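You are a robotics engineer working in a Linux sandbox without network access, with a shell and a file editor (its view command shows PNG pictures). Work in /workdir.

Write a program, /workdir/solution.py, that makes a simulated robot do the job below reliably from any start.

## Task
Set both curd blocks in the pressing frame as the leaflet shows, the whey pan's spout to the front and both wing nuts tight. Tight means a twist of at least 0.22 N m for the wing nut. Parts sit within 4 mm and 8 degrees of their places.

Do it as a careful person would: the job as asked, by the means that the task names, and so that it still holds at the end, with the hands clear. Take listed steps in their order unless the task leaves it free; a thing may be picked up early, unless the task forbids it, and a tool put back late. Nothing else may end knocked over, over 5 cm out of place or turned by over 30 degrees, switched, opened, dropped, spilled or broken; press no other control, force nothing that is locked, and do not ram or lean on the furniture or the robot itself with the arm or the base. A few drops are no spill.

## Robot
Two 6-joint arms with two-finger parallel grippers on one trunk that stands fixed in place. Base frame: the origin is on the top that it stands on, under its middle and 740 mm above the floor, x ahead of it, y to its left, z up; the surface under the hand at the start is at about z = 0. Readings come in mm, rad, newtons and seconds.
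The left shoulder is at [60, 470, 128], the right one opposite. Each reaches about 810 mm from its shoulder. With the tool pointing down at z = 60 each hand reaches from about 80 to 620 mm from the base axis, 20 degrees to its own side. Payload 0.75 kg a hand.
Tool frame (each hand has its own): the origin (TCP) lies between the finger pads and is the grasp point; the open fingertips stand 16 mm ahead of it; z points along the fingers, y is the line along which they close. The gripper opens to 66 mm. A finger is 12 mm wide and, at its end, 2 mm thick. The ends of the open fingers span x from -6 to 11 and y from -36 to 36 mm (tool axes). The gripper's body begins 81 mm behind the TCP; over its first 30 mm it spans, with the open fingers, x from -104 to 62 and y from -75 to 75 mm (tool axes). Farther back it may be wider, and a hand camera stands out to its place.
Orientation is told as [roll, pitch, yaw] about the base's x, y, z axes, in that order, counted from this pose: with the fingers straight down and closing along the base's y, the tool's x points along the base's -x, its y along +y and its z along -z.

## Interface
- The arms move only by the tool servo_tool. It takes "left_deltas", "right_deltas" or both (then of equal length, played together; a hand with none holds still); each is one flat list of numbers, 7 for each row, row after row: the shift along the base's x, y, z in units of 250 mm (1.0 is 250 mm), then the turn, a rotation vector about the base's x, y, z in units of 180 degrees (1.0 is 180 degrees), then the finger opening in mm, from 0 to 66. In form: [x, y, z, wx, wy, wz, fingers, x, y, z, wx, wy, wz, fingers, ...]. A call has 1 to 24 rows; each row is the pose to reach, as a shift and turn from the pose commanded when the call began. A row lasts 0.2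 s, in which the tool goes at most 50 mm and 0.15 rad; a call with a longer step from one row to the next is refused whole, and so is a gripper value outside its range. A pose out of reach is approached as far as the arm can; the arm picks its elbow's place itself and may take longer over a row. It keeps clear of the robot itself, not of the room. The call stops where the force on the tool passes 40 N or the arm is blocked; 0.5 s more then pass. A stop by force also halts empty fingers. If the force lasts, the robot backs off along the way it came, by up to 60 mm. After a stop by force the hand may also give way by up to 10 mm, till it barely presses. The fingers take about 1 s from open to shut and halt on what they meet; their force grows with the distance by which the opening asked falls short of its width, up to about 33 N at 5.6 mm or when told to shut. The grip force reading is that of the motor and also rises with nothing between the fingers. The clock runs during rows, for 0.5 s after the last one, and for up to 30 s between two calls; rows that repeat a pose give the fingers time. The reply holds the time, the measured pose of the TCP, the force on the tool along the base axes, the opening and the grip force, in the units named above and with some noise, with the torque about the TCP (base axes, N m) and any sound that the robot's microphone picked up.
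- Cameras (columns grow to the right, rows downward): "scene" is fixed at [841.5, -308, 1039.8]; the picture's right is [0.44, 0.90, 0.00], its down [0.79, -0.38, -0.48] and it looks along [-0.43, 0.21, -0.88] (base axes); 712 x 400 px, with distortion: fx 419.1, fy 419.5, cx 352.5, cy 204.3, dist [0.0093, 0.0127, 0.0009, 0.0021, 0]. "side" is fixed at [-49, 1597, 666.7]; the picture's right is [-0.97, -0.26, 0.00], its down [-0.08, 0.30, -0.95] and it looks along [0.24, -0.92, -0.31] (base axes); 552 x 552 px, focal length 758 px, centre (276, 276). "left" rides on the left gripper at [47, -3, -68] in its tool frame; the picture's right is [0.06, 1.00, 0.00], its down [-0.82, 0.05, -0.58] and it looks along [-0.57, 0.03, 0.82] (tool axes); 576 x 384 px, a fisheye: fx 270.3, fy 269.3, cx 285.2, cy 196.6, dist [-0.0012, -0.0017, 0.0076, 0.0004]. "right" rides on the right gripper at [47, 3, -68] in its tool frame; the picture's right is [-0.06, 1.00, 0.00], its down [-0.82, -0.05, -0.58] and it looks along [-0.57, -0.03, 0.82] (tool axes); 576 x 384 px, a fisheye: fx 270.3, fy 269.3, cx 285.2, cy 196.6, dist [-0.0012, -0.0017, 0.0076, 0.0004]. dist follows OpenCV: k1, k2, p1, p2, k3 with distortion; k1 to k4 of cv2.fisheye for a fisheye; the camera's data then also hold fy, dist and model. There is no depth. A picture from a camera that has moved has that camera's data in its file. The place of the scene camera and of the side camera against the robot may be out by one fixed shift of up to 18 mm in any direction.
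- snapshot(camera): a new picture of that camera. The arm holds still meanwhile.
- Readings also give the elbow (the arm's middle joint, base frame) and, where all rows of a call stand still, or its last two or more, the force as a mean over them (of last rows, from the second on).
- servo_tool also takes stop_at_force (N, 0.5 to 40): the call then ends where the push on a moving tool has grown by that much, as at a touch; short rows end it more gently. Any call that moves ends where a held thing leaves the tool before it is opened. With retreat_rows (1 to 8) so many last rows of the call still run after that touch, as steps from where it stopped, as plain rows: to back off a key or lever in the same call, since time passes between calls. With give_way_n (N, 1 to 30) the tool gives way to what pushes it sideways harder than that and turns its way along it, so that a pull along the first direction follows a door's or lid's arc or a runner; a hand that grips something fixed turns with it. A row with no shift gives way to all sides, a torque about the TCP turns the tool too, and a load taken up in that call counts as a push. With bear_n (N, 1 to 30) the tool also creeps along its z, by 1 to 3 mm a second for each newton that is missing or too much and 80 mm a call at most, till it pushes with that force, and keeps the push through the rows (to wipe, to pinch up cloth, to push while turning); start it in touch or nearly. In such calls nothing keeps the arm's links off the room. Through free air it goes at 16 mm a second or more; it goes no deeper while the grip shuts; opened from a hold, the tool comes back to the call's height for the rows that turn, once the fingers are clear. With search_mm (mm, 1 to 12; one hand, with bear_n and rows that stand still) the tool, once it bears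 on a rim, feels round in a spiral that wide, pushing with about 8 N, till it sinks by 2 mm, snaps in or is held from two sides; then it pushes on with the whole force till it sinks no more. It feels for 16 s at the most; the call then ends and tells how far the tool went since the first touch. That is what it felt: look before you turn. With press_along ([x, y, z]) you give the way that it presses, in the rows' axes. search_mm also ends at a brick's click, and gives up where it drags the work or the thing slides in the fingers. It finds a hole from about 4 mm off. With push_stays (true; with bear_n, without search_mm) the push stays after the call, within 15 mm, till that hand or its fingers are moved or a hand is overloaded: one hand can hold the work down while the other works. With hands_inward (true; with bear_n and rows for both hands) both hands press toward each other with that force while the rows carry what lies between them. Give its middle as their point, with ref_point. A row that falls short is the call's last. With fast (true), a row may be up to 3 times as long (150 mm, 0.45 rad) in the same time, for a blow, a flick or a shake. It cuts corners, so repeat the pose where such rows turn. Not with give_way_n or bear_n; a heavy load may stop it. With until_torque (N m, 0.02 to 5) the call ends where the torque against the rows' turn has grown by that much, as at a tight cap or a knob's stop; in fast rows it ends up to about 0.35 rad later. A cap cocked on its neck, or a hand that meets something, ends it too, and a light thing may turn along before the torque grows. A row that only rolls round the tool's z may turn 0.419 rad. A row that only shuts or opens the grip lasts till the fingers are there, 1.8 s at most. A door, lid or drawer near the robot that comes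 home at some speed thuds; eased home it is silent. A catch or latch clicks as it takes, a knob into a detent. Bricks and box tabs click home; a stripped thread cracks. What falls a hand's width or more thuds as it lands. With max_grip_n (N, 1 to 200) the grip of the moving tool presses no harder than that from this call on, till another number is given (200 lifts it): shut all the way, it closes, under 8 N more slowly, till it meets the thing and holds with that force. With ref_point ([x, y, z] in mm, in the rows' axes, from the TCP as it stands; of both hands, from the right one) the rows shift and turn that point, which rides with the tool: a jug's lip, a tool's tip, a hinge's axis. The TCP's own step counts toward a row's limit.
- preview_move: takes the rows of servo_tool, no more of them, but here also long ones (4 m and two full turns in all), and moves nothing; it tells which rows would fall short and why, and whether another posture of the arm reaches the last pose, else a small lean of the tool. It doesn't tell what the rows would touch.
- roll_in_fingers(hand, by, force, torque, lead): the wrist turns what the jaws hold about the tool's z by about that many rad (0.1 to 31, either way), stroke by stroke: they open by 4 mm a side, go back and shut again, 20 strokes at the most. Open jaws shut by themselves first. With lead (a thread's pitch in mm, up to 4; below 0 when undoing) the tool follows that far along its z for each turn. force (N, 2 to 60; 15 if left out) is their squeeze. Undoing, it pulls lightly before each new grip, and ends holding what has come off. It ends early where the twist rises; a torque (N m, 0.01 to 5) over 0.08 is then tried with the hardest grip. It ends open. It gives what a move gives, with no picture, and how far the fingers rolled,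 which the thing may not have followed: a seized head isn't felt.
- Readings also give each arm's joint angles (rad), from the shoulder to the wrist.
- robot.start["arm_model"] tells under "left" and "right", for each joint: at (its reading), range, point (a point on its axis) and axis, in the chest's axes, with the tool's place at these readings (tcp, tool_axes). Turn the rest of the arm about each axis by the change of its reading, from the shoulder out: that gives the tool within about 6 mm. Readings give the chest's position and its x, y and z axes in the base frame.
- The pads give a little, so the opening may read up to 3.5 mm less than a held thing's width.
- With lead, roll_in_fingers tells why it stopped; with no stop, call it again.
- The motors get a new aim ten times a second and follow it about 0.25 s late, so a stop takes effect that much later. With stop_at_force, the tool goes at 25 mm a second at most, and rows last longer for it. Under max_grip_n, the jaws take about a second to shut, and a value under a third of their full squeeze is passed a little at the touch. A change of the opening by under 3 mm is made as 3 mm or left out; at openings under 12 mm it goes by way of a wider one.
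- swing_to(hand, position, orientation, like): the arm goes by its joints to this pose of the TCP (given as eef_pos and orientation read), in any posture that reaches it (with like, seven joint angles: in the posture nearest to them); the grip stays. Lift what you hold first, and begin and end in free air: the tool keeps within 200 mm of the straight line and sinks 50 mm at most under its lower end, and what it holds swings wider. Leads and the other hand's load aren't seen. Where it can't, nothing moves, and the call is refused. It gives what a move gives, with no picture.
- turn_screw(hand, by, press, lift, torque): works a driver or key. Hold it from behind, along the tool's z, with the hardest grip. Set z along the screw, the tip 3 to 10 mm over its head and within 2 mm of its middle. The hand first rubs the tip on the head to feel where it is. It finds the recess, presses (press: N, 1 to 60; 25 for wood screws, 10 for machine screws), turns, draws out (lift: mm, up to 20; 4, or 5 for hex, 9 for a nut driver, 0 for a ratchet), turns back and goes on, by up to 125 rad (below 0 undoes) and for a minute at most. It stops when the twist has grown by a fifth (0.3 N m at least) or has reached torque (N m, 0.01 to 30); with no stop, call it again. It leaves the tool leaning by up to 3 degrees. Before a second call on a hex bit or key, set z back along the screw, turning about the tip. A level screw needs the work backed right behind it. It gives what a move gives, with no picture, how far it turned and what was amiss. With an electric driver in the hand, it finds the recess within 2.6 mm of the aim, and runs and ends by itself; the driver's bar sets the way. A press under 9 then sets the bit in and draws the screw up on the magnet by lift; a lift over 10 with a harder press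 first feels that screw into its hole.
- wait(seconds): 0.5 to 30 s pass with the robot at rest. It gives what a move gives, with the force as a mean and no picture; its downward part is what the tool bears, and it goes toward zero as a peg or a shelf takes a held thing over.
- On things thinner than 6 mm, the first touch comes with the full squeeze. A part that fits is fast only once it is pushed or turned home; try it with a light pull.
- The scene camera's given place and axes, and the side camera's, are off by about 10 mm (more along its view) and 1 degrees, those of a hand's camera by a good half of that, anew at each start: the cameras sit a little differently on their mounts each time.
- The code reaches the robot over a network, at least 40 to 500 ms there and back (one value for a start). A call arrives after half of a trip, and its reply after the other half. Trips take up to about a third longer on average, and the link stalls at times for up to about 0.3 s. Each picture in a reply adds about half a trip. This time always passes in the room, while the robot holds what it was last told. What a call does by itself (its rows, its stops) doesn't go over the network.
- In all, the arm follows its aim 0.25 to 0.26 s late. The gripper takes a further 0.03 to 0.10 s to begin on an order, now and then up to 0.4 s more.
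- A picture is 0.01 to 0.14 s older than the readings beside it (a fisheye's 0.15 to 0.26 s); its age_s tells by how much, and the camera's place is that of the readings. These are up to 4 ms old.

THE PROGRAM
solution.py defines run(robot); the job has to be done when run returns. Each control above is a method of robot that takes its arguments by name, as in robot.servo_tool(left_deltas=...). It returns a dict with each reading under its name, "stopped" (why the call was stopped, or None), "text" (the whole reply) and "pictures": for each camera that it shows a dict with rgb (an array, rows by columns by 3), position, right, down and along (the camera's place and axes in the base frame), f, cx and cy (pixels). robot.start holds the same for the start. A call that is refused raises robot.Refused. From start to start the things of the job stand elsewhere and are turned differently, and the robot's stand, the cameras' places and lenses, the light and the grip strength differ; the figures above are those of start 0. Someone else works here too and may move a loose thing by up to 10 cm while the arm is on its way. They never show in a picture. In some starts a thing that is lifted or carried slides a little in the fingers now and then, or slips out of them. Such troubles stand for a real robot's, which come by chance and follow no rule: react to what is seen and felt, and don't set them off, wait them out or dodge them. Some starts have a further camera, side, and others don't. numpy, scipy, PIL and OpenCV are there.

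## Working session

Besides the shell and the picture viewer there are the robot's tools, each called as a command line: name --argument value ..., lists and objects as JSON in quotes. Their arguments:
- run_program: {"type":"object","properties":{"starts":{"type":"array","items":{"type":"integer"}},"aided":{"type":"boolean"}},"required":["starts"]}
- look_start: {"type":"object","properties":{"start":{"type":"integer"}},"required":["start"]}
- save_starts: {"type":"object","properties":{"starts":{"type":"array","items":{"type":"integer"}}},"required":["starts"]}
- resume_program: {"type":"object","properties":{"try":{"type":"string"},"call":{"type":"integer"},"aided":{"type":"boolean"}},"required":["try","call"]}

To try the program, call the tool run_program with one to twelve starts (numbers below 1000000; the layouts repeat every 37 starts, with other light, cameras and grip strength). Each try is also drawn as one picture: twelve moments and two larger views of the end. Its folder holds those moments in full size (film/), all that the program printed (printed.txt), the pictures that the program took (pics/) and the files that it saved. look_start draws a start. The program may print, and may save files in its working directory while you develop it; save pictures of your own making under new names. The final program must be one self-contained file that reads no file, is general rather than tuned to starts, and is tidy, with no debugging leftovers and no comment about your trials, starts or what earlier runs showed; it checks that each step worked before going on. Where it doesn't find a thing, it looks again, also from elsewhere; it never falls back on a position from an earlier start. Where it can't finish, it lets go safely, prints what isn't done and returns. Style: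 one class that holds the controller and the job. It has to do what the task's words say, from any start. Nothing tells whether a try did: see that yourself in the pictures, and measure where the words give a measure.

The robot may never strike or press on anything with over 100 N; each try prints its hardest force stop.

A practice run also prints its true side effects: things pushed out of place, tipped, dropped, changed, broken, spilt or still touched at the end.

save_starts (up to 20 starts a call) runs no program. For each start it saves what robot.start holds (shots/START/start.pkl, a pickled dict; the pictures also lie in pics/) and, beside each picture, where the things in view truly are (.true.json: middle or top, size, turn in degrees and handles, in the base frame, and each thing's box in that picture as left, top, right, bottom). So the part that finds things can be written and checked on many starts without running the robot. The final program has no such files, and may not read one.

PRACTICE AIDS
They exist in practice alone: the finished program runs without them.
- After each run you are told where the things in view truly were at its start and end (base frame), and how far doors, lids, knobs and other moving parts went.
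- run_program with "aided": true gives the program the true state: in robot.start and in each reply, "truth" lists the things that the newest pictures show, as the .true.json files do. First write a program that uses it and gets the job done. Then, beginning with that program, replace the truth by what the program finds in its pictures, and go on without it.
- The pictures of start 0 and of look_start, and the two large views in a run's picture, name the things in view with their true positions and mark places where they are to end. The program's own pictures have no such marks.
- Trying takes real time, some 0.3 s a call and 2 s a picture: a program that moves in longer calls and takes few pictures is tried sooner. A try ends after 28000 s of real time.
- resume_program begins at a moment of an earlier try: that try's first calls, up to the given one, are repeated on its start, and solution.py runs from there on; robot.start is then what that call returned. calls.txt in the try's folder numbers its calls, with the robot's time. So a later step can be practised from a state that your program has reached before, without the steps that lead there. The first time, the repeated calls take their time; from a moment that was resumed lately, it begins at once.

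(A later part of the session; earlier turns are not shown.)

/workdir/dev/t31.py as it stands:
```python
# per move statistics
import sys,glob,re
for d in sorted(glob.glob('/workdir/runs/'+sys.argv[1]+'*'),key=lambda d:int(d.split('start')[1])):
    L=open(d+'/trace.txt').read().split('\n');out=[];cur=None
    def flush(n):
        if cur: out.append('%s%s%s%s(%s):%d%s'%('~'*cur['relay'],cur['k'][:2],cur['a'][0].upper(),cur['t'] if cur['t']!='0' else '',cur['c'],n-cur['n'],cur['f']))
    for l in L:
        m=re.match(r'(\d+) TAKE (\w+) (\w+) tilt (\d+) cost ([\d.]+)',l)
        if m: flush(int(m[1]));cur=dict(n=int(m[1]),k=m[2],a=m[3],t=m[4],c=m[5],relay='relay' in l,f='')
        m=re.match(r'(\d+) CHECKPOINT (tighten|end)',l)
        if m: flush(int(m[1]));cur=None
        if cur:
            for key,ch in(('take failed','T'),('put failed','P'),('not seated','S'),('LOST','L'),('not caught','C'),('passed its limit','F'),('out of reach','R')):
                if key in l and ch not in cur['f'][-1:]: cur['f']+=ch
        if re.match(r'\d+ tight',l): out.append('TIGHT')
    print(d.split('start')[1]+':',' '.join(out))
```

run_program --starts '[11,12,13,15,16,18,19,20,21,22,23,25]'

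```text
start 11: the program ran to its end; ended at 439 s after 226 calls; force stops 0; side effects: none; picture: runs/022_start11/film.png
truly, at the start (base frame, mm): whey pan middle [235.0, 253.0, 9.0], turned -88.0 degrees; mould guide middle [374.0, 296.0, 15.0], turned -91.0 degrees; baby mould middle [445.0, 20.0, 33.0], turned -172.0 degrees; curd block middle [419.0, -232.0, 23.0], turned -79.0 degrees; mould follower middle [448.0, -112.0, 18.0], turned -103.0 degrees; press spring middle [363.0, -468.0, 20.0], turned 160.0 degrees; spring pad middle [263.0, 387.0, 9.0], turned -97.0 degrees; baby mould middle [423.0, -311.0, 33.0], turned 0.0 degrees; curd block middle [310.0, -337.0, 23.0], turned -58.0 degrees; mould follower middle [126.0, -341.0, 18.0], turned 158.0 degrees; press spring middle [474.0, -377.0, 20.0], turned 46.0 degrees; spring pad middle [228.0, -21.0, 9.0], turned -179.0 degrees; pressing bar middle [454.0, 285.0, 9.0], turned -91.0 degrees; wing nut middle [176.0, -90.0, 13.0], turned -111.0 degrees; wing nut middle [112.0, -240.0, 13.0], turned -77.0 degrees; leaflet middle [620.0, -54.0, 133.0], turned -90.0 degrees
truly, at the end (base frame, mm): whey pan middle [303.0, 11.0, 29.0], turned -90.0 degrees; mould guide middle [320.0, 11.0, 39.0], turned -91.0 degrees; baby mould middle [320.0, -38.0, 57.0], turned 173.0 degrees; curd block middle [320.0, -39.0, 51.0], turned -49.0 degrees; mould follower middle [448.0, -112.0, 18.0], turned -103.0 degrees; press spring middle [363.0, -468.0, 20.0], turned 160.0 degrees; spring pad middle [263.0, 387.0, 9.0], turned -97.0 degrees; baby mould middle [321.0, 60.0, 57.0], turned 47.0 degrees; curd block middle [323.0, 64.0, 99.0], turned -22.0 degrees; mould follower middle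 [126.0, -341.0, 18.0], turned 158.0 degrees; press spring middle [474.0, -377.0, 20.0], turned 46.0 degrees; spring pad middle [228.0, -21.0, 9.0], turned -179.0 degrees; pressing bar middle [454.0, 285.0, 9.0], turned -91.0 degrees; wing nut middle [176.0, -90.0, 13.0], turned -111.0 degrees; wing nut middle [112.0, -240.0, 13.0], turned -77.0 degrees
Not done, as the curd cannot be reached. Not in place: bar, curd, follower, follower, spring, spring, pad, pad, nut, nut. Wing nuts not tight: 2.
calls 226 cpu 65 5 0

start 12: the program ran to its end; ended at 468 s after 272 calls; force stops 0; side effects: bp spring1 is still touched; picture: runs/022_start12/film.png
truly, at the start (base frame, mm): whey pan middle [279.0, 220.0, 9.0], turned -98.0 degrees; mould guide middle [425.0, 185.0, 15.0], turned -87.0 degrees; baby mould middle [322.0, -375.0, 33.0], turned 106.0 degrees; curd block middle [332.0, -294.0, 23.0], turned -83.0 degrees; mould follower middle [509.0, -29.0, 18.0], turned -60.0 degrees; press spring middle [295.0, -220.0, 20.0], turned -36.0 degrees; spring pad middle [117.0, 6.0, 9.0], turned 123.0 degrees; baby mould middle [551.0, -481.0, 33.0], turned 159.0 degrees; curd block middle [414.0, -365.0, 23.0], turned -87.0 degrees; mould follower middle [272.0, -26.0, 18.0], turned 134.0 degrees; press spring middle [324.0, -449.0, 20.0], turned -61.0 degrees; spring pad middle [458.0, 355.0, 9.0], turned -14.0 degrees; pressing bar middle [528.0, 195.0, 9.0], turned -93.0 degrees; wing nut middle [143.0, -204.0, 13.0], turned -112.0 degrees; wing nut middle [238.0, -233.0, 13.0], turned -82.0 degrees; leaflet middle [682.0, -99.0, 133.0], turned -93.0 degrees
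truly, at the end (base frame, mm): whey pan middle [353.0, -40.0, 29.0], turned -90.0 degrees; mould guide middle [370.0, -41.0, 39.0], turned 91.0 degrees; baby mould middle [372.0, -88.0, 57.0], turned 125.0 degrees; curd block middle [370.0, 8.0, 51.0], turned -70.0 degrees; mould follower middle [373.0, -88.0, 92.0], turned -121.0 degrees; press spring middle [295.0, -220.0, 20.0], turned -36.0 degrees; spring pad middle [117.0, 6.0, 9.0], turned 123.0 degrees; baby mould middle [369.0, 7.0, 57.0], turned -157.0 degrees; curd block middle [373.0, -88.0, 51.0], turned -55.0 degrees; mould follower middle [370.0, 7.0, 92.0], turned 179.0 degrees; press spring middle [202.0, 3.0, 139.0], turned 12.0 degrees; spring pad middle [458.0, 355.0, 9.0], turned -14.0 degrees; pressing bar middle [528.0, 195.0, 9.0], turned -93.0 degrees; wing nut middle [143.0, -204.0, 13.0], turned -112.0 degrees; wing nut middle [238.0, -233.0, 13.0], turned -82.0 degrees
ot,watched);return shot
                                             ~~~~~~^^^^^^^^^^^^^^
  File "solution.py", line 1870, in mark
    if s.cur.arm.load: d=difference(s.local_pose(w),inverse(s.cur.grip.tool));txt+=' inhand %s %s'%(-d[:3],-np.degrees(d[3:]))
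                                                            ^^^^^^^^^^
AttributeError: 'types.SimpleNamespace' object has no attribute 'grip'

calls 272 cpu 49 8 0

start 13: the program ran to its end; ended at 550 s after 251 calls; force stops 0; side effects: none; picture: runs/022_start13/film.png
truly, at the start (base frame, mm): whey pan middle [175.0, 181.0, 9.0], turned -56.0 degrees; mould guide middle [359.0, 224.0, 15.0], turned -78.0 degrees; baby mould middle [549.0, -352.0, 33.0], turned -85.0 degrees; curd block middle [511.0, -159.0, 23.0], turned -107.0 degrees; mould follower middle [284.0, -47.0, 18.0], turned -110.0 degrees; press spring middle [183.0, -280.0, 20.0], turned 28.0 degrees; spring pad middle [303.0, 398.0, 9.0], turned -13.0 degrees; baby mould middle [290.0, -499.0, 33.0], turned -136.0 degrees; curd block middle [410.0, -310.0, 23.0], turned 177.0 degrees; mould follower middle [246.0, -165.0, 18.0], turned -154.0 degrees; press spring middle [232.0, -334.0, 20.0], turned -46.0 degrees; spring pad middle [376.0, 461.0, 9.0], turned -100.0 degrees; pressing bar middle [535.0, 201.0, 9.0], turned -87.0 degrees; wing nut middle [319.0, -327.0, 13.0], turned -22.0 degrees; wing nut middle [315.0, -415.0, 13.0], turned -85.0 degrees; leaflet middle [684.0, -71.0, 133.0], turned -92.0 degrees
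truly, at the end (base frame, mm): whey pan middle [354.0, -40.0, 29.0], turned -90.0 degrees; mould guide middle [371.0, -39.0, 39.0], turned 89.0 degrees; baby mould middle [498.0, 83.0, 29.0], turned 7.0 degrees; curd block middle [484.0, 140.0, 24.0], turned -46.0 degrees; mould follower middle [284.0, -47.0, 18.0], turned -110.0 degrees; press spring middle [183.0, -280.0, 20.0], turned 28.0 degrees; spring pad middle [303.0, 398.0, 9.0], turned -13.0 degrees; baby mould middle [370.0, -87.0, 57.0], turned -78.0 degrees; curd block middle [371.0, -86.0, 51.0], turned -168.0 degrees; mould follower middle [370.0, 7.0, 42.0], turned -156.0 degrees; press spring middle [232.0, -334.0, 20.0], turned -46.0 degrees; spring pad middle [376.0, 461.0, 9.0], turned -100.0 degrees; pressing bar middle [536.0, 201.0, 9.0], turned -86.0 degrees; wing nut middle [319.0, -327.0, 13.0], turned -22.0 degrees; wing nut middle [315.0, -415.0, 13.0], turned -85.0 degrees
Not done, as not found: follower. Not in place: bar, follower, follower, spring, spring, pad, pad, nut, nut. Wing nuts not tight: 2.
calls 251 cpu 41 6 0

start 15: the program ran to its end; ended at 320 s after 163 calls; force stops 0; side effects: none; picture: runs/022_start15/film.png
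truly, at the start (base frame, mm): whey pan middle [223.0, 217.0, 9.0], turned -95.0 degrees; mould guide middle [408.0, 348.0, 15.0], turned -103.0 degrees; baby mould middle [558.0, -265.0, 33.0], turned 170.0 degrees; curd block middle [480.0, -153.0, 23.0], turned 133.0 degrees; mould follower middle [465.0, -40.0, 18.0], turned -156.0 degrees; press spring middle [140.0, -310.0, 20.0], turned 44.0 degrees; spring pad middle [251.0, 481.0, 9.0], turned -119.0 degrees; baby mould middle [232.0, -355.0, 33.0], turned -169.0 degrees; curd block middle [405.0, -256.0, 23.0], turned -124.0 degrees; mould follower middle [129.0, -10.0, 18.0], turned -164.0 degrees; press spring middle [286.0, 32.0, 20.0], turned 12.0 degrees; spring pad middle [590.0, 356.0, 9.0], turned -81.0 degrees; pressing bar middle [512.0, 220.0, 9.0], turned -93.0 degrees; wing nut middle [243.0, -165.0, 13.0], turned -91.0 degrees; wing nut middle [347.0, -170.0, 13.0], turned -84.0 degrees
truly, at the end (base frame, mm): whey pan middle [354.0, 60.0, 29.0], turned -90.0 degrees; mould guide middle [371.0, 60.0, 39.0], turned -91.0 degrees; baby mould middle [372.0, 107.0, 57.0], turned -116.0 degrees; curd block middle [480.0, -153.0, 23.0], turned 133.0 degrees; mould follower middle [465.0, -40.0, 18.0], turned -156.0 degrees; press spring middle [140.0, -310.0, 20.0], turned 44.0 degrees; spring pad middle [251.0, 481.0, 9.0], turned -119.0 degrees; baby mould middle [232.0, -355.0, 33.0], turned -169.0 degrees; curd block middle [405.0, -256.0, 23.0], turned -124.0 degrees; mould follower middle [129.0, -10.0, 18.0], turned -164.0 degrees; press spring middle [286.0, 32.0, 20.0], turned 12.0 degrees; spring pad middle [590.0, 356.0, 9.0], turned -81.0 degrees; pressing bar middle [512.0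, 220.0, 9.0], turned -93.0 degrees; wing nut middle [243.0, -165.0, 13.0], turned -91.0 degrees; wing nut middle [347.0, -170.0, 13.0], turned -84.0 degrees
Not done, as not found: mould. Not in place: bar, mould, mould, curd, curd, follower, follower, spring, spring, pad, pad, nut, nut. Wing nuts not tight: 2.
calls 163 cpu 40 2 0

start 16: the program ran to its end; ended at 619 s after 291 calls; force stops 0; side effects: none; picture: runs/022_start16/film.png
truly, at the start (base frame, mm): whey pan middle [303.0, 229.0, 9.0], turned -90.0 degrees; mould guide middle [416.0, 201.0, 15.0], turned -91.0 degrees; baby mould middle [542.0, -331.0, 33.0], turned 48.0 degrees; curd block middle [496.0, -223.0, 23.0], turned -61.0 degrees; mould follower middle [456.0, -10.0, 18.0], turned 133.0 degrees; press spring middle [199.0, -448.0, 20.0], turned 119.0 degrees; spring pad middle [135.0, 225.0, 9.0], turned 33.0 degrees; baby mould middle [441.0, -365.0, 33.0], turned 11.0 degrees; curd block middle [359.0, -382.0, 23.0], turned -108.0 degrees; mould follower middle [301.0, -207.0, 18.0], turned 90.0 degrees; press spring middle [272.0, -408.0, 20.0], turned 152.0 degrees; spring pad middle [167.0, -48.0, 9.0], turned 44.0 degrees; pressing bar middle [511.0, 210.0, 9.0], turned -86.0 degrees; wing nut middle [181.0, -246.0, 13.0], turned -65.0 degrees; wing nut middle [259.0, -314.0, 13.0], turned -58.0 degrees; leaflet middle [685.0, -23.0, 133.0], turned -90.0 degrees
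truly, at the end (base frame, mm): whey pan middle [354.0, -41.0, 29.0], turned -90.0 degrees; mould guide middle [370.0, -42.0, 39.0], turned 90.0 degrees; baby mould middle [369.0, 6.0, 57.0], turned 91.0 degrees; curd block middle [496.0, -223.0, 23.0], turned -61.0 degrees; mould follower middle [456.0, -10.0, 18.0], turned 133.0 degrees; press spring middle [199.0, -448.0, 20.0], turned 119.0 degrees; spring pad middle [135.0, 225.0, 9.0], turned 33.0 degrees; baby mould middle [371.0, -89.0, 57.0], turned 41.0 degrees; curd block middle [370.0, 5.0, 51.0], turned -67.0 degrees; mould follower middle [301.0, -207.0, 18.0], turned 90.0 degrees; press spring middle [272.0, -408.0, 20.0], turned 152.0 degrees; spring pad middle [167.0, -48.0, 9.0], turned 44.0 degrees; pressing bar middle [511.0, 210.0, 9.0], turned -86.0 degrees; wing nut middle [181.0, -246.0, 13.0], turned -65.0 degrees; wing nut middle [259.0, -314.0, 13.0], turned -58.0 degrees
Not done, as not found: curd. Not in place: bar, curd, curd, follower, follower, spring, spring, pad, pad, nut, nut. Wing nuts not tight: 2.
calls 291 cpu 72 4 0

start 18: the program ran to its end; ended at 609 s after 287 calls; force stops 0; side effects: none; picture: runs/022_start18/film.png
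truly, at the start (base frame, mm): whey pan middle [260.0, 265.0, 9.0], turned -86.0 degrees; mould guide middle [381.0, 335.0, 15.0], turned -91.0 degrees; baby mould middle [410.0, -83.0, 33.0], turned -4.0 degrees; curd block middle [276.0, -247.0, 23.0], turned -100.0 degrees; mould follower middle [469.0, 4.0, 18.0], turned 19.0 degrees; press spring middle [242.0, -429.0, 20.0], turned 69.0 degrees; spring pad middle [184.0, 59.0, 9.0], turned 37.0 degrees; baby mould middle [353.0, -410.0, 33.0], turned -100.0 degrees; curd block middle [358.0, -219.0, 23.0], turned -82.0 degrees; mould follower middle [154.0, -40.0, 18.0], turned -164.0 degrees; press spring middle [273.0, -177.0, 20.0], turned -42.0 degrees; spring pad middle [68.0, 138.0, 9.0], turned 90.0 degrees; pressing bar middle [464.0, 210.0, 9.0], turned -94.0 degrees; wing nut middle [190.0, -178.0, 13.0], turned -87.0 degrees; wing nut middle [96.0, -209.0, 13.0], turned -58.0 degrees; leaflet middle [639.0, 29.0, 133.0], turned -90.0 degrees
truly, at the end (base frame, mm): whey pan middle [303.0, 11.0, 29.0], turned -90.0 degrees; mould guide middle [320.0, 10.0, 39.0], turned -91.0 degrees; baby mould middle [319.0, -39.0, 57.0], turned -4.0 degrees; curd block middle [318.0, -39.0, 51.0], turned -86.0 degrees; mould follower middle [469.0, 4.0, 18.0], turned 19.0 degrees; press spring middle [242.0, -429.0, 20.0], turned 69.0 degrees; spring pad middle [184.0, 59.0, 9.0], turned 37.0 degrees; baby mould middle [322.0, 58.0, 57.0], turned -58.0 degrees; curd block middle [324.0, 58.0, 51.0], turned -56.0 degrees; mould follower middle [154.0, -40.0, 18.0], turned -164.0 degrees; press spring middle [273.0, -177.0, 20.0], turned -42.0 degrees; spring pad middle [68.0, 138.0, 9.0], turned 90.0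 degrees; pressing bar middle [464.0, 210.0, 9.0], turned -94.0 degrees; wing nut middle [190.0, -178.0, 13.0], turned -87.0 degrees; wing nut middle [96.0, -209.0, 13.0], turned -58.0 degrees
Not done, as not found: curd. Not in place: bar, curd, follower, follower, spring, spring, pad, pad, nut, nut. Wing nuts not tight: 2.
calls 287 cpu 58 5 0

start 19: the program ran to its end; ended at 575 s after 266 calls; force stops 0; side effects: none; picture: runs/022_start19/film.png
truly, at the start (base frame, mm): whey pan middle [260.0, 296.0, 9.0], turned -101.0 degrees; mould guide middle [443.0, 234.0, 15.0], turned -65.0 degrees; baby mould middle [520.0, -255.0, 33.0], turned 115.0 degrees; curd block middle [394.0, -198.0, 23.0], turned -60.0 degrees; mould follower middle [244.0, 43.0, 18.0], turned -92.0 degrees; press spring middle [216.0, -347.0, 20.0], turned 70.0 degrees; spring pad middle [282.0, 488.0, 9.0], turned 94.0 degrees; baby mould middle [691.0, -349.0, 33.0], turned 17.0 degrees; curd block middle [418.0, -342.0, 23.0], turned -92.0 degrees; mould follower middle [289.0, -379.0, 18.0], turned -177.0 degrees; press spring middle [628.0, -278.0, 20.0], turned 67.0 degrees; spring pad middle [444.0, 471.0, 9.0], turned 142.0 degrees; pressing bar middle [551.0, 279.0, 9.0], turned -90.0 degrees; wing nut middle [175.0, -140.0, 13.0], turned 22.0 degrees; wing nut middle [240.0, -232.0, 13.0], turned -91.0 degrees; leaflet middle [683.0, 34.0, 133.0], turned -91.0 degrees
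truly, at the end (base frame, mm): whey pan middle [353.0, 9.0, 29.0], turned -90.0 degrees; mould guide middle [370.0, 9.0, 39.0], turned -89.0 degrees; baby mould middle [370.0, 56.0, 57.0], turned 136.0 degrees; curd block middle [370.0, 54.0, 51.0], turned -21.0 degrees; mould follower middle [244.0, 43.0, 18.0], turned -92.0 degrees; press spring middle [216.0, -347.0, 20.0], turned 70.0 degrees; spring pad middle [282.0, 488.0, 9.0], turned 94.0 degrees; baby mould middle [371.0, -38.0, 57.0], turned -14.0 degrees; curd block middle [418.0, -342.0, 23.0], turned -92.0 degrees; mould follower middle [289.0, -379.0, 18.0], turned -177.0 degrees; press spring middle [628.0, -278.0, 20.0], turned 67.0 degrees; spring pad middle [444.0, 471.0, 9.0], turned 142.0 degrees; pressing bar middle [551.0, 279.0, 9.0], turned -90.0 degrees; wing nut middle [175.0, -140.0, 13.0], turned 22.0 degrees; wing nut middle [240.0, -232.0, 13.0], turned -91.0 degrees
truly, parts that move: cal button of the acidity meter slides from 0 (shut) to 2 (open) mm: -0 at the start, -0 to -0 on the way, -0 at the end
Not done, as not found: curd. Not in place: bar, curd, curd, follower, follower, spring, spring, pad, pad, nut, nut. Wing nuts not tight: 2.
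calls 266 cpu 57 4 0

start 20: the program ran to its end; ended at 608 s after 292 calls; force stops 0; side effects: none; picture: runs/022_start20/film.png
truly, at the start (base frame, mm): whey pan middle [198.0, 314.0, 9.0], turned -54.0 degrees; mould guide middle [442.0, 421.0, 15.0], turned -86.0 degrees; baby mould middle [470.0, 10.0, 33.0], turned 98.0 degrees; curd block middle [500.0, -66.0, 23.0], turned 175.0 degrees; mould follower middle [94.0, -314.0, 18.0], turned 17.0 degrees; press spring middle [370.0, -394.0, 20.0], turned 21.0 degrees; spring pad middle [291.0, 139.0, 9.0], turned -1.0 degrees; baby mould middle [332.0, -259.0, 33.0], turned -145.0 degrees; curd block middle [449.0, -254.0, 23.0], turned -11.0 degrees; mould follower middle [548.0, -214.0, 18.0], turned -168.0 degrees; press spring middle [93.0, -156.0, 20.0], turned -20.0 degrees; spring pad middle [329.0, 552.0, 9.0], turned 134.0 degrees; pressing bar middle [539.0, 291.0, 9.0], turned -87.0 degrees; wing nut middle [172.0, -85.0, 13.0], turned 10.0 degrees; wing nut middle [275.0, -135.0, 13.0], turned -20.0 degrees; leaflet middle [687.0, 103.0, 133.0], turned -92.0 degrees
truly, at the end (base frame, mm): whey pan middle [353.0, 60.0, 29.0], turned -90.0 degrees; mould guide middle [369.0, 61.0, 39.0], turned -90.0 degrees; baby mould middle [369.0, 110.0, 57.0], turned -157.0 degrees; curd block middle [500.0, -66.0, 23.0], turned 175.0 degrees; mould follower middle [94.0, -314.0, 18.0], turned 17.0 degrees; press spring middle [370.0, -394.0, 20.0], turned 21.0 degrees; spring pad middle [291.0, 139.0, 9.0], turned -1.0 degrees; baby mould middle [370.0, 12.0, 57.0], turned -23.0 degrees; curd block middle [369.0, 112.0, 51.0], turned 69.0 degrees; mould follower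 middle [548.0, -214.0, 18.0], turned -168.0 degrees; press spring middle [93.0, -156.0, 20.0], turned -20.0 degrees; spring pad middle [329.0, 552.0, 9.0], turned 134.0 degrees; pressing bar middle [539.0, 291.0, 9.0], turned -87.0 degrees; wing nut middle [172.0, -85.0, 13.0], turned 10.0 degrees; wing nut middle [275.0, -138.0, 13.0], turned -38.0 degrees
Not done, as not found: curd. Not in place: bar, curd, curd, follower, follower, spring, spring, pad, pad, nut, nut. Wing nuts not tight: 2.
calls 292 cpu 58 4 0

start 21: the program ran to its end; ended at 606 s after 273 calls; force stops 0; side effects: none; picture: runs/022_start21/film.png
truly, at the start (base frame, mm): whey pan middle [195.0, 103.0, 9.0], turned -98.0 degrees; mould guide middle [460.0, 247.0, 15.0], turned -20.0 degrees; baby mould middle [464.0, -232.0, 33.0], turned -60.0 degrees; curd block middle [376.0, -259.0, 23.0], turned -114.0 degrees; mould follower middle [231.0, -290.0, 18.0], turned 179.0 degrees; press spring middle [166.0, -189.0, 20.0], turned 27.0 degrees; spring pad middle [306.0, 231.0, 9.0], turned -4.0 degrees; baby mould middle [498.0, -394.0, 33.0], turned 7.0 degrees; curd block middle [409.0, -407.0, 23.0], turned -74.0 degrees; mould follower middle [257.0, -567.0, 18.0], turned 22.0 degrees; press spring middle [304.0, -302.0, 20.0], turned -151.0 degrees; spring pad middle [80.0, 148.0, 9.0], turned -43.0 degrees; pressing bar middle [438.0, -17.0, 9.0], turned -99.0 degrees; wing nut middle [177.0, -322.0, 13.0], turned -94.0 degrees; wing nut middle [317.0, -406.0, 13.0], turned 39.0 degrees
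truly, at the end (base frame, mm): whey pan middle [304.0, -89.0, 29.0], turned -90.0 degrees; mould guide middle [321.0, -89.0, 39.0], turned -91.0 degrees; baby mould middle [322.0, -41.0, 57.0], turned -31.0 degrees; curd block middle [319.0, -139.0, 51.0], turned -74.0 degrees; mould follower middle [231.0, -290.0, 18.0], turned 179.0 degrees; press spring middle [166.0, -189.0, 20.0], turned 27.0 degrees; spring pad middle [306.0, 231.0, 9.0], turned -4.0 degrees; baby mould middle [320.0, -138.0, 57.0], turned 51.0 degrees; curd block middle [324.0, -36.0, 101.0], turned -18.0 degrees; mould follower middle [257.0, -567.0, 18.0], turned 22.0 degrees; press spring middle [304.0, -302.0, 20.0], turned -151.0 degrees; spring pad middle [80.0, 148.0, 9.0], turned -43.0 degrees; pressing bar middle [438.0, -17.0, 9.0], turned -99.0 degrees; wing nut middle [177.0, -322.0, 13.0], turned -94.0 degrees; wing nut middle [317.0, -406.0, 13.0], turned 39.0 degrees
Not done, as the curd cannot be reached. Not in place: bar, curd, follower, follower, spring, spring, pad, pad, nut, nut. Wing nuts not tight: 2.
calls 273 cpu 60 5 0

start 22: the program ran to its end; ended at 447 s after 235 calls; force stops 0; side effects: none; picture: runs/022_start22/film.png
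truly, at the start (base frame, mm): whey pan middle [169.0, 129.0, 9.0], turned -75.0 degrees; mould guide middle [370.0, 226.0, 15.0], turned -88.0 degrees; baby mould middle [611.0, -329.0, 33.0], turned -163.0 degrees; curd block middle [453.0, -160.0, 23.0], turned -66.0 degrees; mould follower middle [271.0, -491.0, 18.0], turned 18.0 degrees; press spring middle [440.0, -494.0, 20.0], turned 1.0 degrees; spring pad middle [214.0, 360.0, 9.0], turned 61.0 degrees; baby mould middle [484.0, -343.0, 33.0], turned -3.0 degrees; curd block middle [290.0, -368.0, 23.0], turned -115.0 degrees; mould follower middle [186.0, -149.0, 18.0], turned -128.0 degrees; press spring middle [200.0, -435.0, 20.0], turned -158.0 degrees; spring pad middle [137.0, 298.0, 9.0], turned -84.0 degrees; pressing bar middle [458.0, 260.0, 9.0], turned -88.0 degrees; wing nut middle [278.0, -207.0, 13.0], turned -129.0 degrees; wing nut middle [209.0, -277.0, 13.0], turned 136.0 degrees; leaflet middle [621.0, -57.0, 133.0], turned -91.0 degrees
truly, at the end (base frame, mm): whey pan middle [304.0, -39.0, 29.0], turned -90.0 degrees; mould guide middle [321.0, -40.0, 39.0], turned 91.0 degrees; baby mould middle [323.0, -87.0, 57.0], turned 19.0 degrees; curd block middle [320.0, 10.0, 51.0], turned -61.0 degrees; mould follower middle [271.0, -491.0, 18.0], turned 18.0 degrees; press spring middle [440.0, -494.0, 20.0], turned 1.0 degrees; spring pad middle [214.0, 360.0, 9.0], turned 61.0 degrees; baby mould middle [320.0, 8.0, 57.0], turned 49.0 degrees; curd block middle [265.0, -39.0, 58.0], turned 27.0 degrees; mould follower middle [186.0, -149.0, 18.0], turned -128.0 degrees; press spring middle [200.0, -435.0, 20.0], turned -158.0 degrees; spring pad middle [137.0, 298.0, 9.0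], turned -84.0 degrees; pressing bar middle [458.0, 260.0, 9.0], turned -88.0 degrees; wing nut middle [278.0, -207.0, 13.0], turned -129.0 degrees; wing nut middle [209.0, -277.0, 13.0], turned 136.0 degrees
truly, parts that move: cal button of the acidity meter slides from 0 (shut) to 2 (open) mm: -0 at the start, -0 to -0 on the way, -0 at the end
Not done, as the curd cannot be reached. Not in place: bar, curd, follower, follower, spring, spring, pad, pad, nut, nut. Wing nuts not tight: 2.
calls 235 cpu 59 5 0

start 23: the program ran to its end; ended at 564 s after 322 calls; force stops 0; side effects: bp mould0 on the floor; picture: runs/022_start23/film.png
truly, at the start (base frame, mm): whey pan middle [286.0, 217.0, 9.0], turned -90.0 degrees; mould guide middle [405.0, 245.0, 15.0], turned -88.0 degrees; baby mould middle [488.0, -236.0, 33.0], turned -167.0 degrees; curd block middle [370.0, -256.0, 23.0], turned -47.0 degrees; mould follower middle [238.0, -545.0, 18.0], turned -179.0 degrees; press spring middle [122.0, -235.0, 20.0], turned -8.0 degrees; spring pad middle [234.0, 355.0, 9.0], turned 73.0 degrees; baby mould middle [476.0, -106.0, 33.0], turned 152.0 degrees; curd block middle [345.0, -390.0, 23.0], turned 87.0 degrees; mould follower middle [553.0, -350.0, 18.0], turned 70.0 degrees; press spring middle [591.0, -420.0, 20.0], turned 23.0 degrees; spring pad middle [185.0, 193.0, 9.0], turned -105.0 degrees; pressing bar middle [511.0, 144.0, 9.0], turned -89.0 degrees; wing nut middle [207.0, -137.0, 13.0], turned -67.0 degrees; wing nut middle [234.0, -333.0, 13.0], turned -72.0 degrees
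truly, at the end (base frame, mm): whey pan middle [352.0, -41.0, 29.0], turned -90.0 degrees; mould guide middle [369.0, -40.0, 39.0], turned 91.0 degrees; baby mould middle [65.0, 922.0, -710.0], turned 136.0 degrees; curd block middle [371.0, -83.0, 100.0], turned -16.0 degrees; mould follower middle [238.0, -545.0, 18.0], turned -179.0 degrees; press spring middle [122.0, -235.0, 20.0], turned -8.0 degrees; spring pad middle [234.0, 355.0, 9.0], turned 73.0 degrees; baby mould middle [370.0, -88.0, 57.0], turned 167.0 degrees; curd block middle [286.0, 157.0, 24.0], turned 29.0 degrees; mould follower middle [370.0, 9.0, 42.0], turned 113.0 degrees; press spring middle [591.0, -420.0, 20.0], turned 23.0 degrees; spring pad middle [185.0, 193.0, 9.0], turned -105.0 degrees; pressing bar middle [511.0, 144.0, 9.0], turned -89.0 degrees; wing nut middle [207.0, -137.0, 13.0], turned -67.0 degrees; wing nut middle [234.0, -333.0, 13.0], turned -72.0 degrees
Not done, as not found: follower. Not in place: bar, follower, follower, spring, spring, pad, pad, nut, nut. Wing nuts not tight: 2.
calls 322 cpu 57 6 0

start 25: the program ran to its end; ended at 520 s after 243 calls; force stops 0; side effects: none; picture: runs/022_start25/film.png
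truly, at the start (base frame, mm): whey pan middle [104.0, 277.0, 9.0], turned -105.0 degrees; mould guide middle [251.0, 297.0, 15.0], turned -86.0 degrees; baby mould middle [357.0, 74.0, 33.0], turned -148.0 degrees; curd block middle [373.0, -109.0, 23.0], turned -111.0 degrees; mould follower middle [109.0, -90.0, 18.0], turned -99.0 degrees; press spring middle [226.0, -326.0, 20.0], turned -85.0 degrees; spring pad middle [129.0, 45.0, 9.0], turned 88.0 degrees; baby mould middle [256.0, -242.0, 33.0], turned -25.0 degrees; curd block middle [353.0, -288.0, 23.0], turned -68.0 degrees; mould follower middle [201.0, -440.0, 18.0], turned -174.0 degrees; press spring middle [12.0, -240.0, 20.0], turned 120.0 degrees; spring pad middle [272.0, 547.0, 9.0], turned -62.0 degrees; pressing bar middle [358.0, 267.0, 9.0], turned 89.0 degrees; wing nut middle [88.0, -166.0, 13.0], turned -113.0 degrees; wing nut middle [117.0, -305.0, 13.0], turned 89.0 degrees; leaflet middle [544.0, 51.0, 133.0], turned -90.0 degrees
truly, at the end (base frame, mm): whey pan middle [203.0, 11.0, 29.0], turned -90.0 degrees; mould guide middle [219.0, 12.0, 39.0], turned -90.0 degrees; baby mould middle [219.0, -38.0, 57.0], turned -158.0 degrees; curd block middle [209.0, 22.0, 86.0], turned -56.0 degrees; mould follower middle [109.0, -90.0, 18.0], turned -99.0 degrees; press spring middle [226.0, -326.0, 20.0], turned -85.0 degrees; spring pad middle [129.0, 45.0, 9.0], turned 88.0 degrees; baby mould middle [220.0, 64.0, 65.0], turned -10.0 degrees; curd block middle [353.0, -288.0, 23.0], turned -68.0 degrees; mould follower middle [201.0, -440.0, 18.0], turned -174.0 degrees; press spring middle [12.0, -240.0, 20.0], turned 120.0 degrees; spring pad middle [272.0, 547.0, 9.0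], turned -62.0 degrees; pressing bar middle [358.0, 267.0, 9.0], turned 89.0 degrees; wing nut middle [88.0, -166.0, 13.0], turned -113.0 degrees; wing nut middle [117.0, -305.0, 13.0], turned 89.0 degrees; cordless electrode middle [695.0, -470.0, 263.0], turned 0.0 degrees
Not done, as not found: curd. Not in place: bar, curd, curd, follower, follower, spring, spring, pad, pad, nut, nut. Wing nuts not tight: 2.
calls 243 cpu 51 4 0
```

```bash
cd /workdir/dev; export OPENBLAS_NUM_THREADS=1; python t31.py 022; cat tr.sh; grep -n "TAKE\|LOST\|not seated\|put failed" ../runs/022_start19/trace.txt | cut -c1-120
```

```text
11: paL8(1.3):8T paL16(1.5):23 guL(0.1):21 moR16(0.3):26 moL16(0.3):27 cuR16(1.8):27 cuR(1.0):26S cuR8(2.4):10T cuR(2.3):9T cuL24(2.2):9T ~cuL(2.7):12T
12: paL16(1.8):29 guL24(1.0):29 moR16(0.3):2T moR16(0.3):22 moR8(0.3):34 cuR16(1.6):37 cuR(1.0):23 foR16(0.8):30 foR24(1.1):23 spR16(0.3):15P
13: paL16(2.0):21 guL24(1.1):23 moR8(0.3):24 moR8(0.1):23 cuR16(1.6):24 cuR(1.0):24 foR16(0.7):84LS
15: paL8(1.3):20 guL(0.1):31 moR32(1.0):84LS
16: paL16(2.7):37 guL24(1.1):27 moR16(0.3):25 moR8(0.1):33 cuR16(1.6):27S cuL8(3.3):11T cuL16(3.5):10T cuR24(2.4):10T cuR32(3.8):8T cuR24(4.2):11T cuL8(3.7):64T
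18: paL8(1.3):21 guL(0.1):47 moR16(0.3):24 moR(0.2):22 cuR16(1.9):36 cuR(1.0):27S cuR(3.0):10T cuR8(2.3):12T cuL24(2.8):60T
19: paL16(1.4):35 guL8(0.4):21 moR24(0.5):26 moR32(1.2):36 cuR24(2.1):31S cuL(1.4):11T cuL8(2.1):9T cuL(2.2):9T cuL8(2.4):60T
20: paL8(1.2):21 guL(0.1):22 moL24(0.8):25 moR32(1.1):15L ~moR(0.9):22 moL8(0.1):28 ~cuR(0.0):21 cuL(1.0):27S cuL8(2.3):4T cuL8(2.3):10T cuL(2.4):10T cuL8(2.5):59T
21: paR8(1.7):9T ~paL(0.4):24 paR16(1.4):30 guL32(1.9):36 moR8(0.1):27 moR8(0.1):25 cuR(1.0):31 cuR(1.0):24S cuR(2.2):9T cuR8(1.6):9T cuR8(2.0):10T cuR(2.2):11T
22: paL16(1.2):33 guL16(0.7):25 moR8(0.1):28 moR16(0.6):28 cuR8(1.4):63LS cuR8(1.4):30
23: paL16(2.1):34 guL24(1.0):39 moR16(0.3):35 moR8(0.3):7T moR(0.5):32 cuR16(1.6):28 cuR(1.0):33 foR16(0.7):86LS
25: paL8(1.2):30 guL(0.1):41 moR8(0.1):30 moL8(0.1):24 cuR8(1.5):90LS
#!/bin/bash
# tr.sh run_start from to [width]
awk -v a=$2 -v b=$3 '{n=$1+0} n>=a&&n<=b' /workdir/runs/${1/_/_start}/trace.txt | sed 's/stops so far: [^/]*//; s/  */ /g; s/\[ /[/g; s/ \]/]/g' | grep -v 'TEXT *$' | cut -c1-${4:-150}
13:28 TAKE pan left tilt 16 cost 1.4  lean 0 to 0 [283.3 291.7   0. ]
46:63 TAKE guide left tilt 8 cost 0.4  lean 0 to 0 [450.2 232.2  -0. ]
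65:84 TAKE mould right tilt 24 cost 0.5  lean 0 to 0 [ 525.  -258.7    0. ]
88:110 TAKE mould right tilt 32 cost 1.2  lean 0 to 0 [ 696.4 -354.3    0. ]
121:146 TAKE curd right tilt 24 cost 2.1  lean 0 to 0 [ 398.5 -201.3    0.1]
149:177 not seated curd
150:177 TAKE curd left tilt 0 cost 1.4  lean 6 to 0 [374.7  47.7  62. ]
160:188 TAKE curd left tilt 8 cost 2.1  lean 7 to 0 [373.6  56.4  61.1]
169:197 TAKE curd left tilt 0 cost 2.2  lean 5 to 0 [371.6  59.4  62.8]
178:206 TAKE curd left tilt 8 cost 2.4  lean 3 to 0 [375.7  59.6  64.2]
```

```bash
cd /workdir/dev; export OPENBLAS_NUM_THREADS=1; ./tr.sh 022_19 146 190 190; echo; ./tr.sh 022_13 166 195 190
```

```text
 146 look r mould sup 0.90 rel [1. 0.6 0.2] lean 0.3 yaw -0.2 | fr100 le16 pa95 ba58 gu63 mo90 mo76 cu97 cu99 sp100
146 CHECKPOINT curd
146 TAKE curd right tilt 24 cost 2.1 lean 0 to 0 [398.5 -201.3 0.1]
 148 look r curd sup 1.00 rel [24.6 -255.5 -28.9] lean 0.2 yaw 15.4 | fr93 le39 pa59 ba97 gu66 mo70 mo47 cu100 cu100 sp100
 150 look r curd sup 1.00 rel [24.8 -255.7 -29.] lean 0.2 yaw 15.4 | fr90 le29 pa39 gu80 cu100 cu100 sp90
 151 glide err [0.6 0.7 0.3] [-0. -0. -0.1] F [0.9 0.3 1.8] w 66.0 
 152 fingers 0 -> 41.8 F [-0.1 -0.4 2.9]
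 153 glide err [0.5 -0.3 0.2] [0. -0.1 -0.3] F [0.3 -0.5 -4.6] w 42.2 
 154 look r curd sup 0.69 rel [33.3 -255. -3.] lean 0.3 yaw 15.1 inhand [5.6 0.9 -6.3] [0.1 0.1 -0.1] | fr93 le51 pa68 gu67 cu100 cu69
154 PUT [-22.5 17.6 -9.8 6.9]
 157 look r curd sup 0.78 rel [0.1 0.2 154.1] lean 1.2 yaw 60.0 inhand [5.8 1. -6.6] [0.1 0.4 -0.] | fr65 pa100 ba88 mo44 cu78
 159 look r curd sup 0.81 rel [2.3 -1.4 76.5] lean 0.3 yaw 60.0 inhand [5.9 1.1 -6.7] [0. 0.4 -0.] | fr80 le91 pa95 ba91 gu78 mo59 cu81
 160 glide err [-0.7 0.5 2.6] [0. -0.2 -0.1] F [5.2 9.2 1.] w 42.2 
 161 look r curd sup 0.57 rel [-0. 0.3 68.8] lean 0.4 yaw 60.0 inhand [6.1 1.1 -6.8] [-0. 0.6 0.] | fr77 le85 pa91 ba65 gu88 mo62 cu57
 162 glide err [-0.2 -0.4 -3.] [-0.2 0.3 0.3] F [-1.9 -0.7 0.2] w 42.2 
 163 look r curd sup 0.68 rel [0.5 -0.3 63.1] lean 0.1 yaw 60.2 inhand [6.2 1.1 -6.9] [-0.1 0.8 0.1] | fr80 le87 pa96 ba83 gu89 mo100 mo61 cu68
 164 glide err [0.2 -0.3 -2.7] [-0.3 0. 0.1] F [-4.1 -6.4 -3.] w 42.2 
 165 look r curd sup 0.70 rel [1. -0.2 63.4] lean 0.2 yaw 60.1 inhand [6.3 1.2 -6.9] [-0.2 1.1 0.1] | fr81 le78 pa96 ba83 gu86 mo100 mo64 cu70
 166 glide err [0.2 -0.1 0.3] [-0.1 -0.1 -0.1] F [-4.6 -8.7 -3.1] w 42.2 
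 167 look r curd sup 0.66 rel [1.2 0.1 66.3] lean 0.2 yaw 59.9 inhand [6.4 1.2 -7.] [-0.3 1.3 0.1] | fr84 le86 pa98 ba86 gu83 mo100 mo66 cu66
 168 glide err [0.5 -0.7 -1.3] [-0.1 -0.1 -0.] F [0.9 1.9 3.2] w 42.2 
 169 look r curd sup 0.82 rel [-1.5 -3. 53.6] lean 5.0 yaw 60.0 inhand [2.9 0. -6.2] [1.3 -3.4 -0.5] | fr85 le80 pa95 ba87 gu81 mo92 mo22 cu82
 170 glide err [1.6 1.1 13.7] [1.3 -1. 0.1] F [5.3 7.2 3.8] w 42.2 
 171 glide err [0.4 1.4 8.7] [1. -0.5 -0.] F [0.7 1.2 7.2] w 42.4 
 172 glide err [0.4 -0.9 4.5] [0.1 -0.4 0.1] F [-2.5 -3.7 2.3] w 43.4 
 173 fingers 64 -> 64.0 F [1.1 2. 0.2]
 174 glide err [0.2 -0.1 -1.1] [-0.3 0.3 -0.2] F [-0.1 0.2 -4.2] w 64.0 
 175 look r curd sup 0.91 rel [-4.3 -9.9 32.7] lean 1.3 yaw 60.0 | fr74 le45 pa90 ba85 gu88 mo28 cu91 pa100
 176 glide err [-0.9 0.1 -1.9] [-0.1 0.2 0.1] F [-3.7 -7.8 -3.] w 64.0 
 177 look r curd sup 0.86 rel [-0.1 -6.9 33.7] lean 5.8 yaw 60.0 | fr54 le57 pa100 ba89 mo74 cu86 pa100
177 not seated curd
177 TAKE curd left tilt 0 cost 1.4 lean 6 to 0 [374.7 47.7 62.]
 180 look l curd sup 0.95 rel [2.4 0.2 31.1] lean 9.3 yaw -45.0 | fr100 le77 pa94 ba99 gu84 mo100 mo85 cu95 fo100 sp90 nu100 nu96
 182 look l curd sup 1.00 rel [-1.6 2.6 32.7] lean 7.1 yaw -45.0 | fr100 le78 pa85 ba100 gu84 mo98 mo87 cu100 fo82 sp100
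 183 glide err [-0.8 0.7 0.1] [0.1 0.1 -0.] F [6.3 -9.4 1.5] w 64.0 
 184 glide err [0.4 0.3 -3.] [0.3 0.3 -0.1] F [0.7 -1.7 3.1] w 64.0 
 185 glide err [-0. 0.1 -0.1] [-0. -0. -0.1] F [5.8 -9.7 1.1] w 64.0 
 186 fingers 0 -> 0.4 F [7. -8.5 0.8]
 187 fingers 64 -> 64.0 F [3.1 -5.5 0.9]
 188 glide err [0.6 -1. 1.9] [-0.3 -0.3 -0.] F [-1. 1.2 -2.8] w 64.0 
188 take failed curd
188 TAKE curd left tilt 8 cost 2.1 lean 7 to 0 [373.6 56.4 61.1]
 190 look l curd sup 1.00 rel [-1. 4.3 33.] lean 7.4 yaw -60.0 | fr99 le52 pa89 ba93 gu86 mo97 mo80 cu90 cu100 fo87 sp100 nu100

 166 glide err [0.2 0.4 -1.1] [0.1 -0.1 0.1] F [-7.5 -8.3 -4.6] w 64.3 
 167 look r curd sup 0.00 rel [-0.2 -1.2 -0.1] lean 0.3 yaw 0.0 | fr91 le98 pa93 ba100 gu86 mo94 mo59 fo80
167 CHECKPOINT follower
167 TAKE follower right tilt 16 cost 0.7 lean 0 to 0 [244.1 -166.3 0.]
 169 look r follower sup 0.90 rel [-125. -173.6 -72.8] lean 0.4 yaw 60.0 | fr89 le81 pa79 ba48 gu94 mo96 mo45 fo90 fo89 pa88
 171 look r follower sup 0.99 rel [-125.1 -174. -72.8] lean 0.3 yaw 60.0 | fr87 le90 pa67 gu84 mo59 mo26 fo99 fo63
 172 glide err [0.9 0.1 0.1] [-0.2 -0.2 -0.1] F [0.2 -0.5 2.9] w 33.2 
 173 fingers 0 -> 18.9 F [-0.7 -2.2 3.2]
 174 glide err [1.3 0. 0.2] [0. -0.1 -0.3] F [0.1 -0.7 -4.3] w 18.9 
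 175 look r follower sup 1.00 rel [-122.5 -173.4 -42.4] lean 1.5 yaw 59.8 inhand [0.9 0.2 0.1] [0.2 1.7 0.] | fr82 le100 pa64 gu76 mo57 mo32 fo100 fo26
175 PUT [-19.5 19. -9.6 9.3]
 177 look r follower sup 0.87 rel [1.8 -1.1 45.6] lean 1.0 yaw 59.6 inhand [1.1 0.3 0.1] [0.1 2.7 0.1] | fr100 le100 pa98 ba77 gu70 mo92 mo30 fo87
 179 look r follower sup 0.87 rel [0.8 -0.2 28.] lean 0.1 yaw 59.9 inhand [1.2 0.3 0.2] [0.1 2.9 0.1] | fr100 le100 pa99 ba78 gu87 mo95 mo26 fo87
 180 glide err [0.3 0.2 0.9] [-0. -0.1 0.] F [0.5 0.9 2.3] w 18.9 
 181 look r follower sup 0.89 rel [0.6 0.3 21.4] lean 0.3 yaw 60.0 inhand [1.2 0.3 0.3] [0. 3.1 0.1] | fr100 le100 pa97 ba78 gu94 mo95 mo22 fo89
 182 glide err [0.2 -0.5 -1.4] [-0.1 -0.1 0.] F [-0.2 2. 1.9] w 18.9 
 183 look r follower sup 0.88 rel [0.2 -0.2 8.6] lean 0.1 yaw 60.0 inhand [1.1 0.2 0.5] [0.1 3.3 0.1] | fr100 le100 pa100 ba78 gu94 mo80 mo39 fo88
 184 glide err [0.5 -0.4 -1.1] [-0.1 -0.1 -0.1] F [0.1 2.4 3.6] w 18.9 
 185 fingers 34 -> 33.8 F [-1.9 -1.9 1.]
 186 glide err [1.6 -0.7 -1.7] [-0.1 -0.1 -0.3] F [-2.6 -3.8 -2.8] w 33.8 
 187 look r follower sup 0.06 rel [0.4 -0.5 -0.] lean 0.4 yaw 0.0 | fr100 le100 pa98 ba78 gu91 mo96 mo22 fo6
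 188 glide err [0.6 -0.4 0.1] [-0. -0.2 0.1] F [-6.4 -9.6 -4.7] w 33.8 
 189 look r follower sup 0.11 rel [0.4 -0.5 -0.] lean 0.4 yaw 0.0 | fr100 le100 pa99 ba79 gu80 mo93 mo30 fo11
189 LOST follower [369.7 6.4 74.2]
 190 look r follower sup 0.00 rel [0. -0.8 -74.2] lean 0.4 yaw 0.1 | fr99 le100 pa99 ba78 gu82 mo88 mo35
190 not seated follower
 193 look l follower sup 0.00 rel [0. -0.9 -74.2] lean 0.4 yaw 0.1 | fr82 le100 pa82 ba50 gu70 mo86 mo7 fo67 pa95 pa100
```

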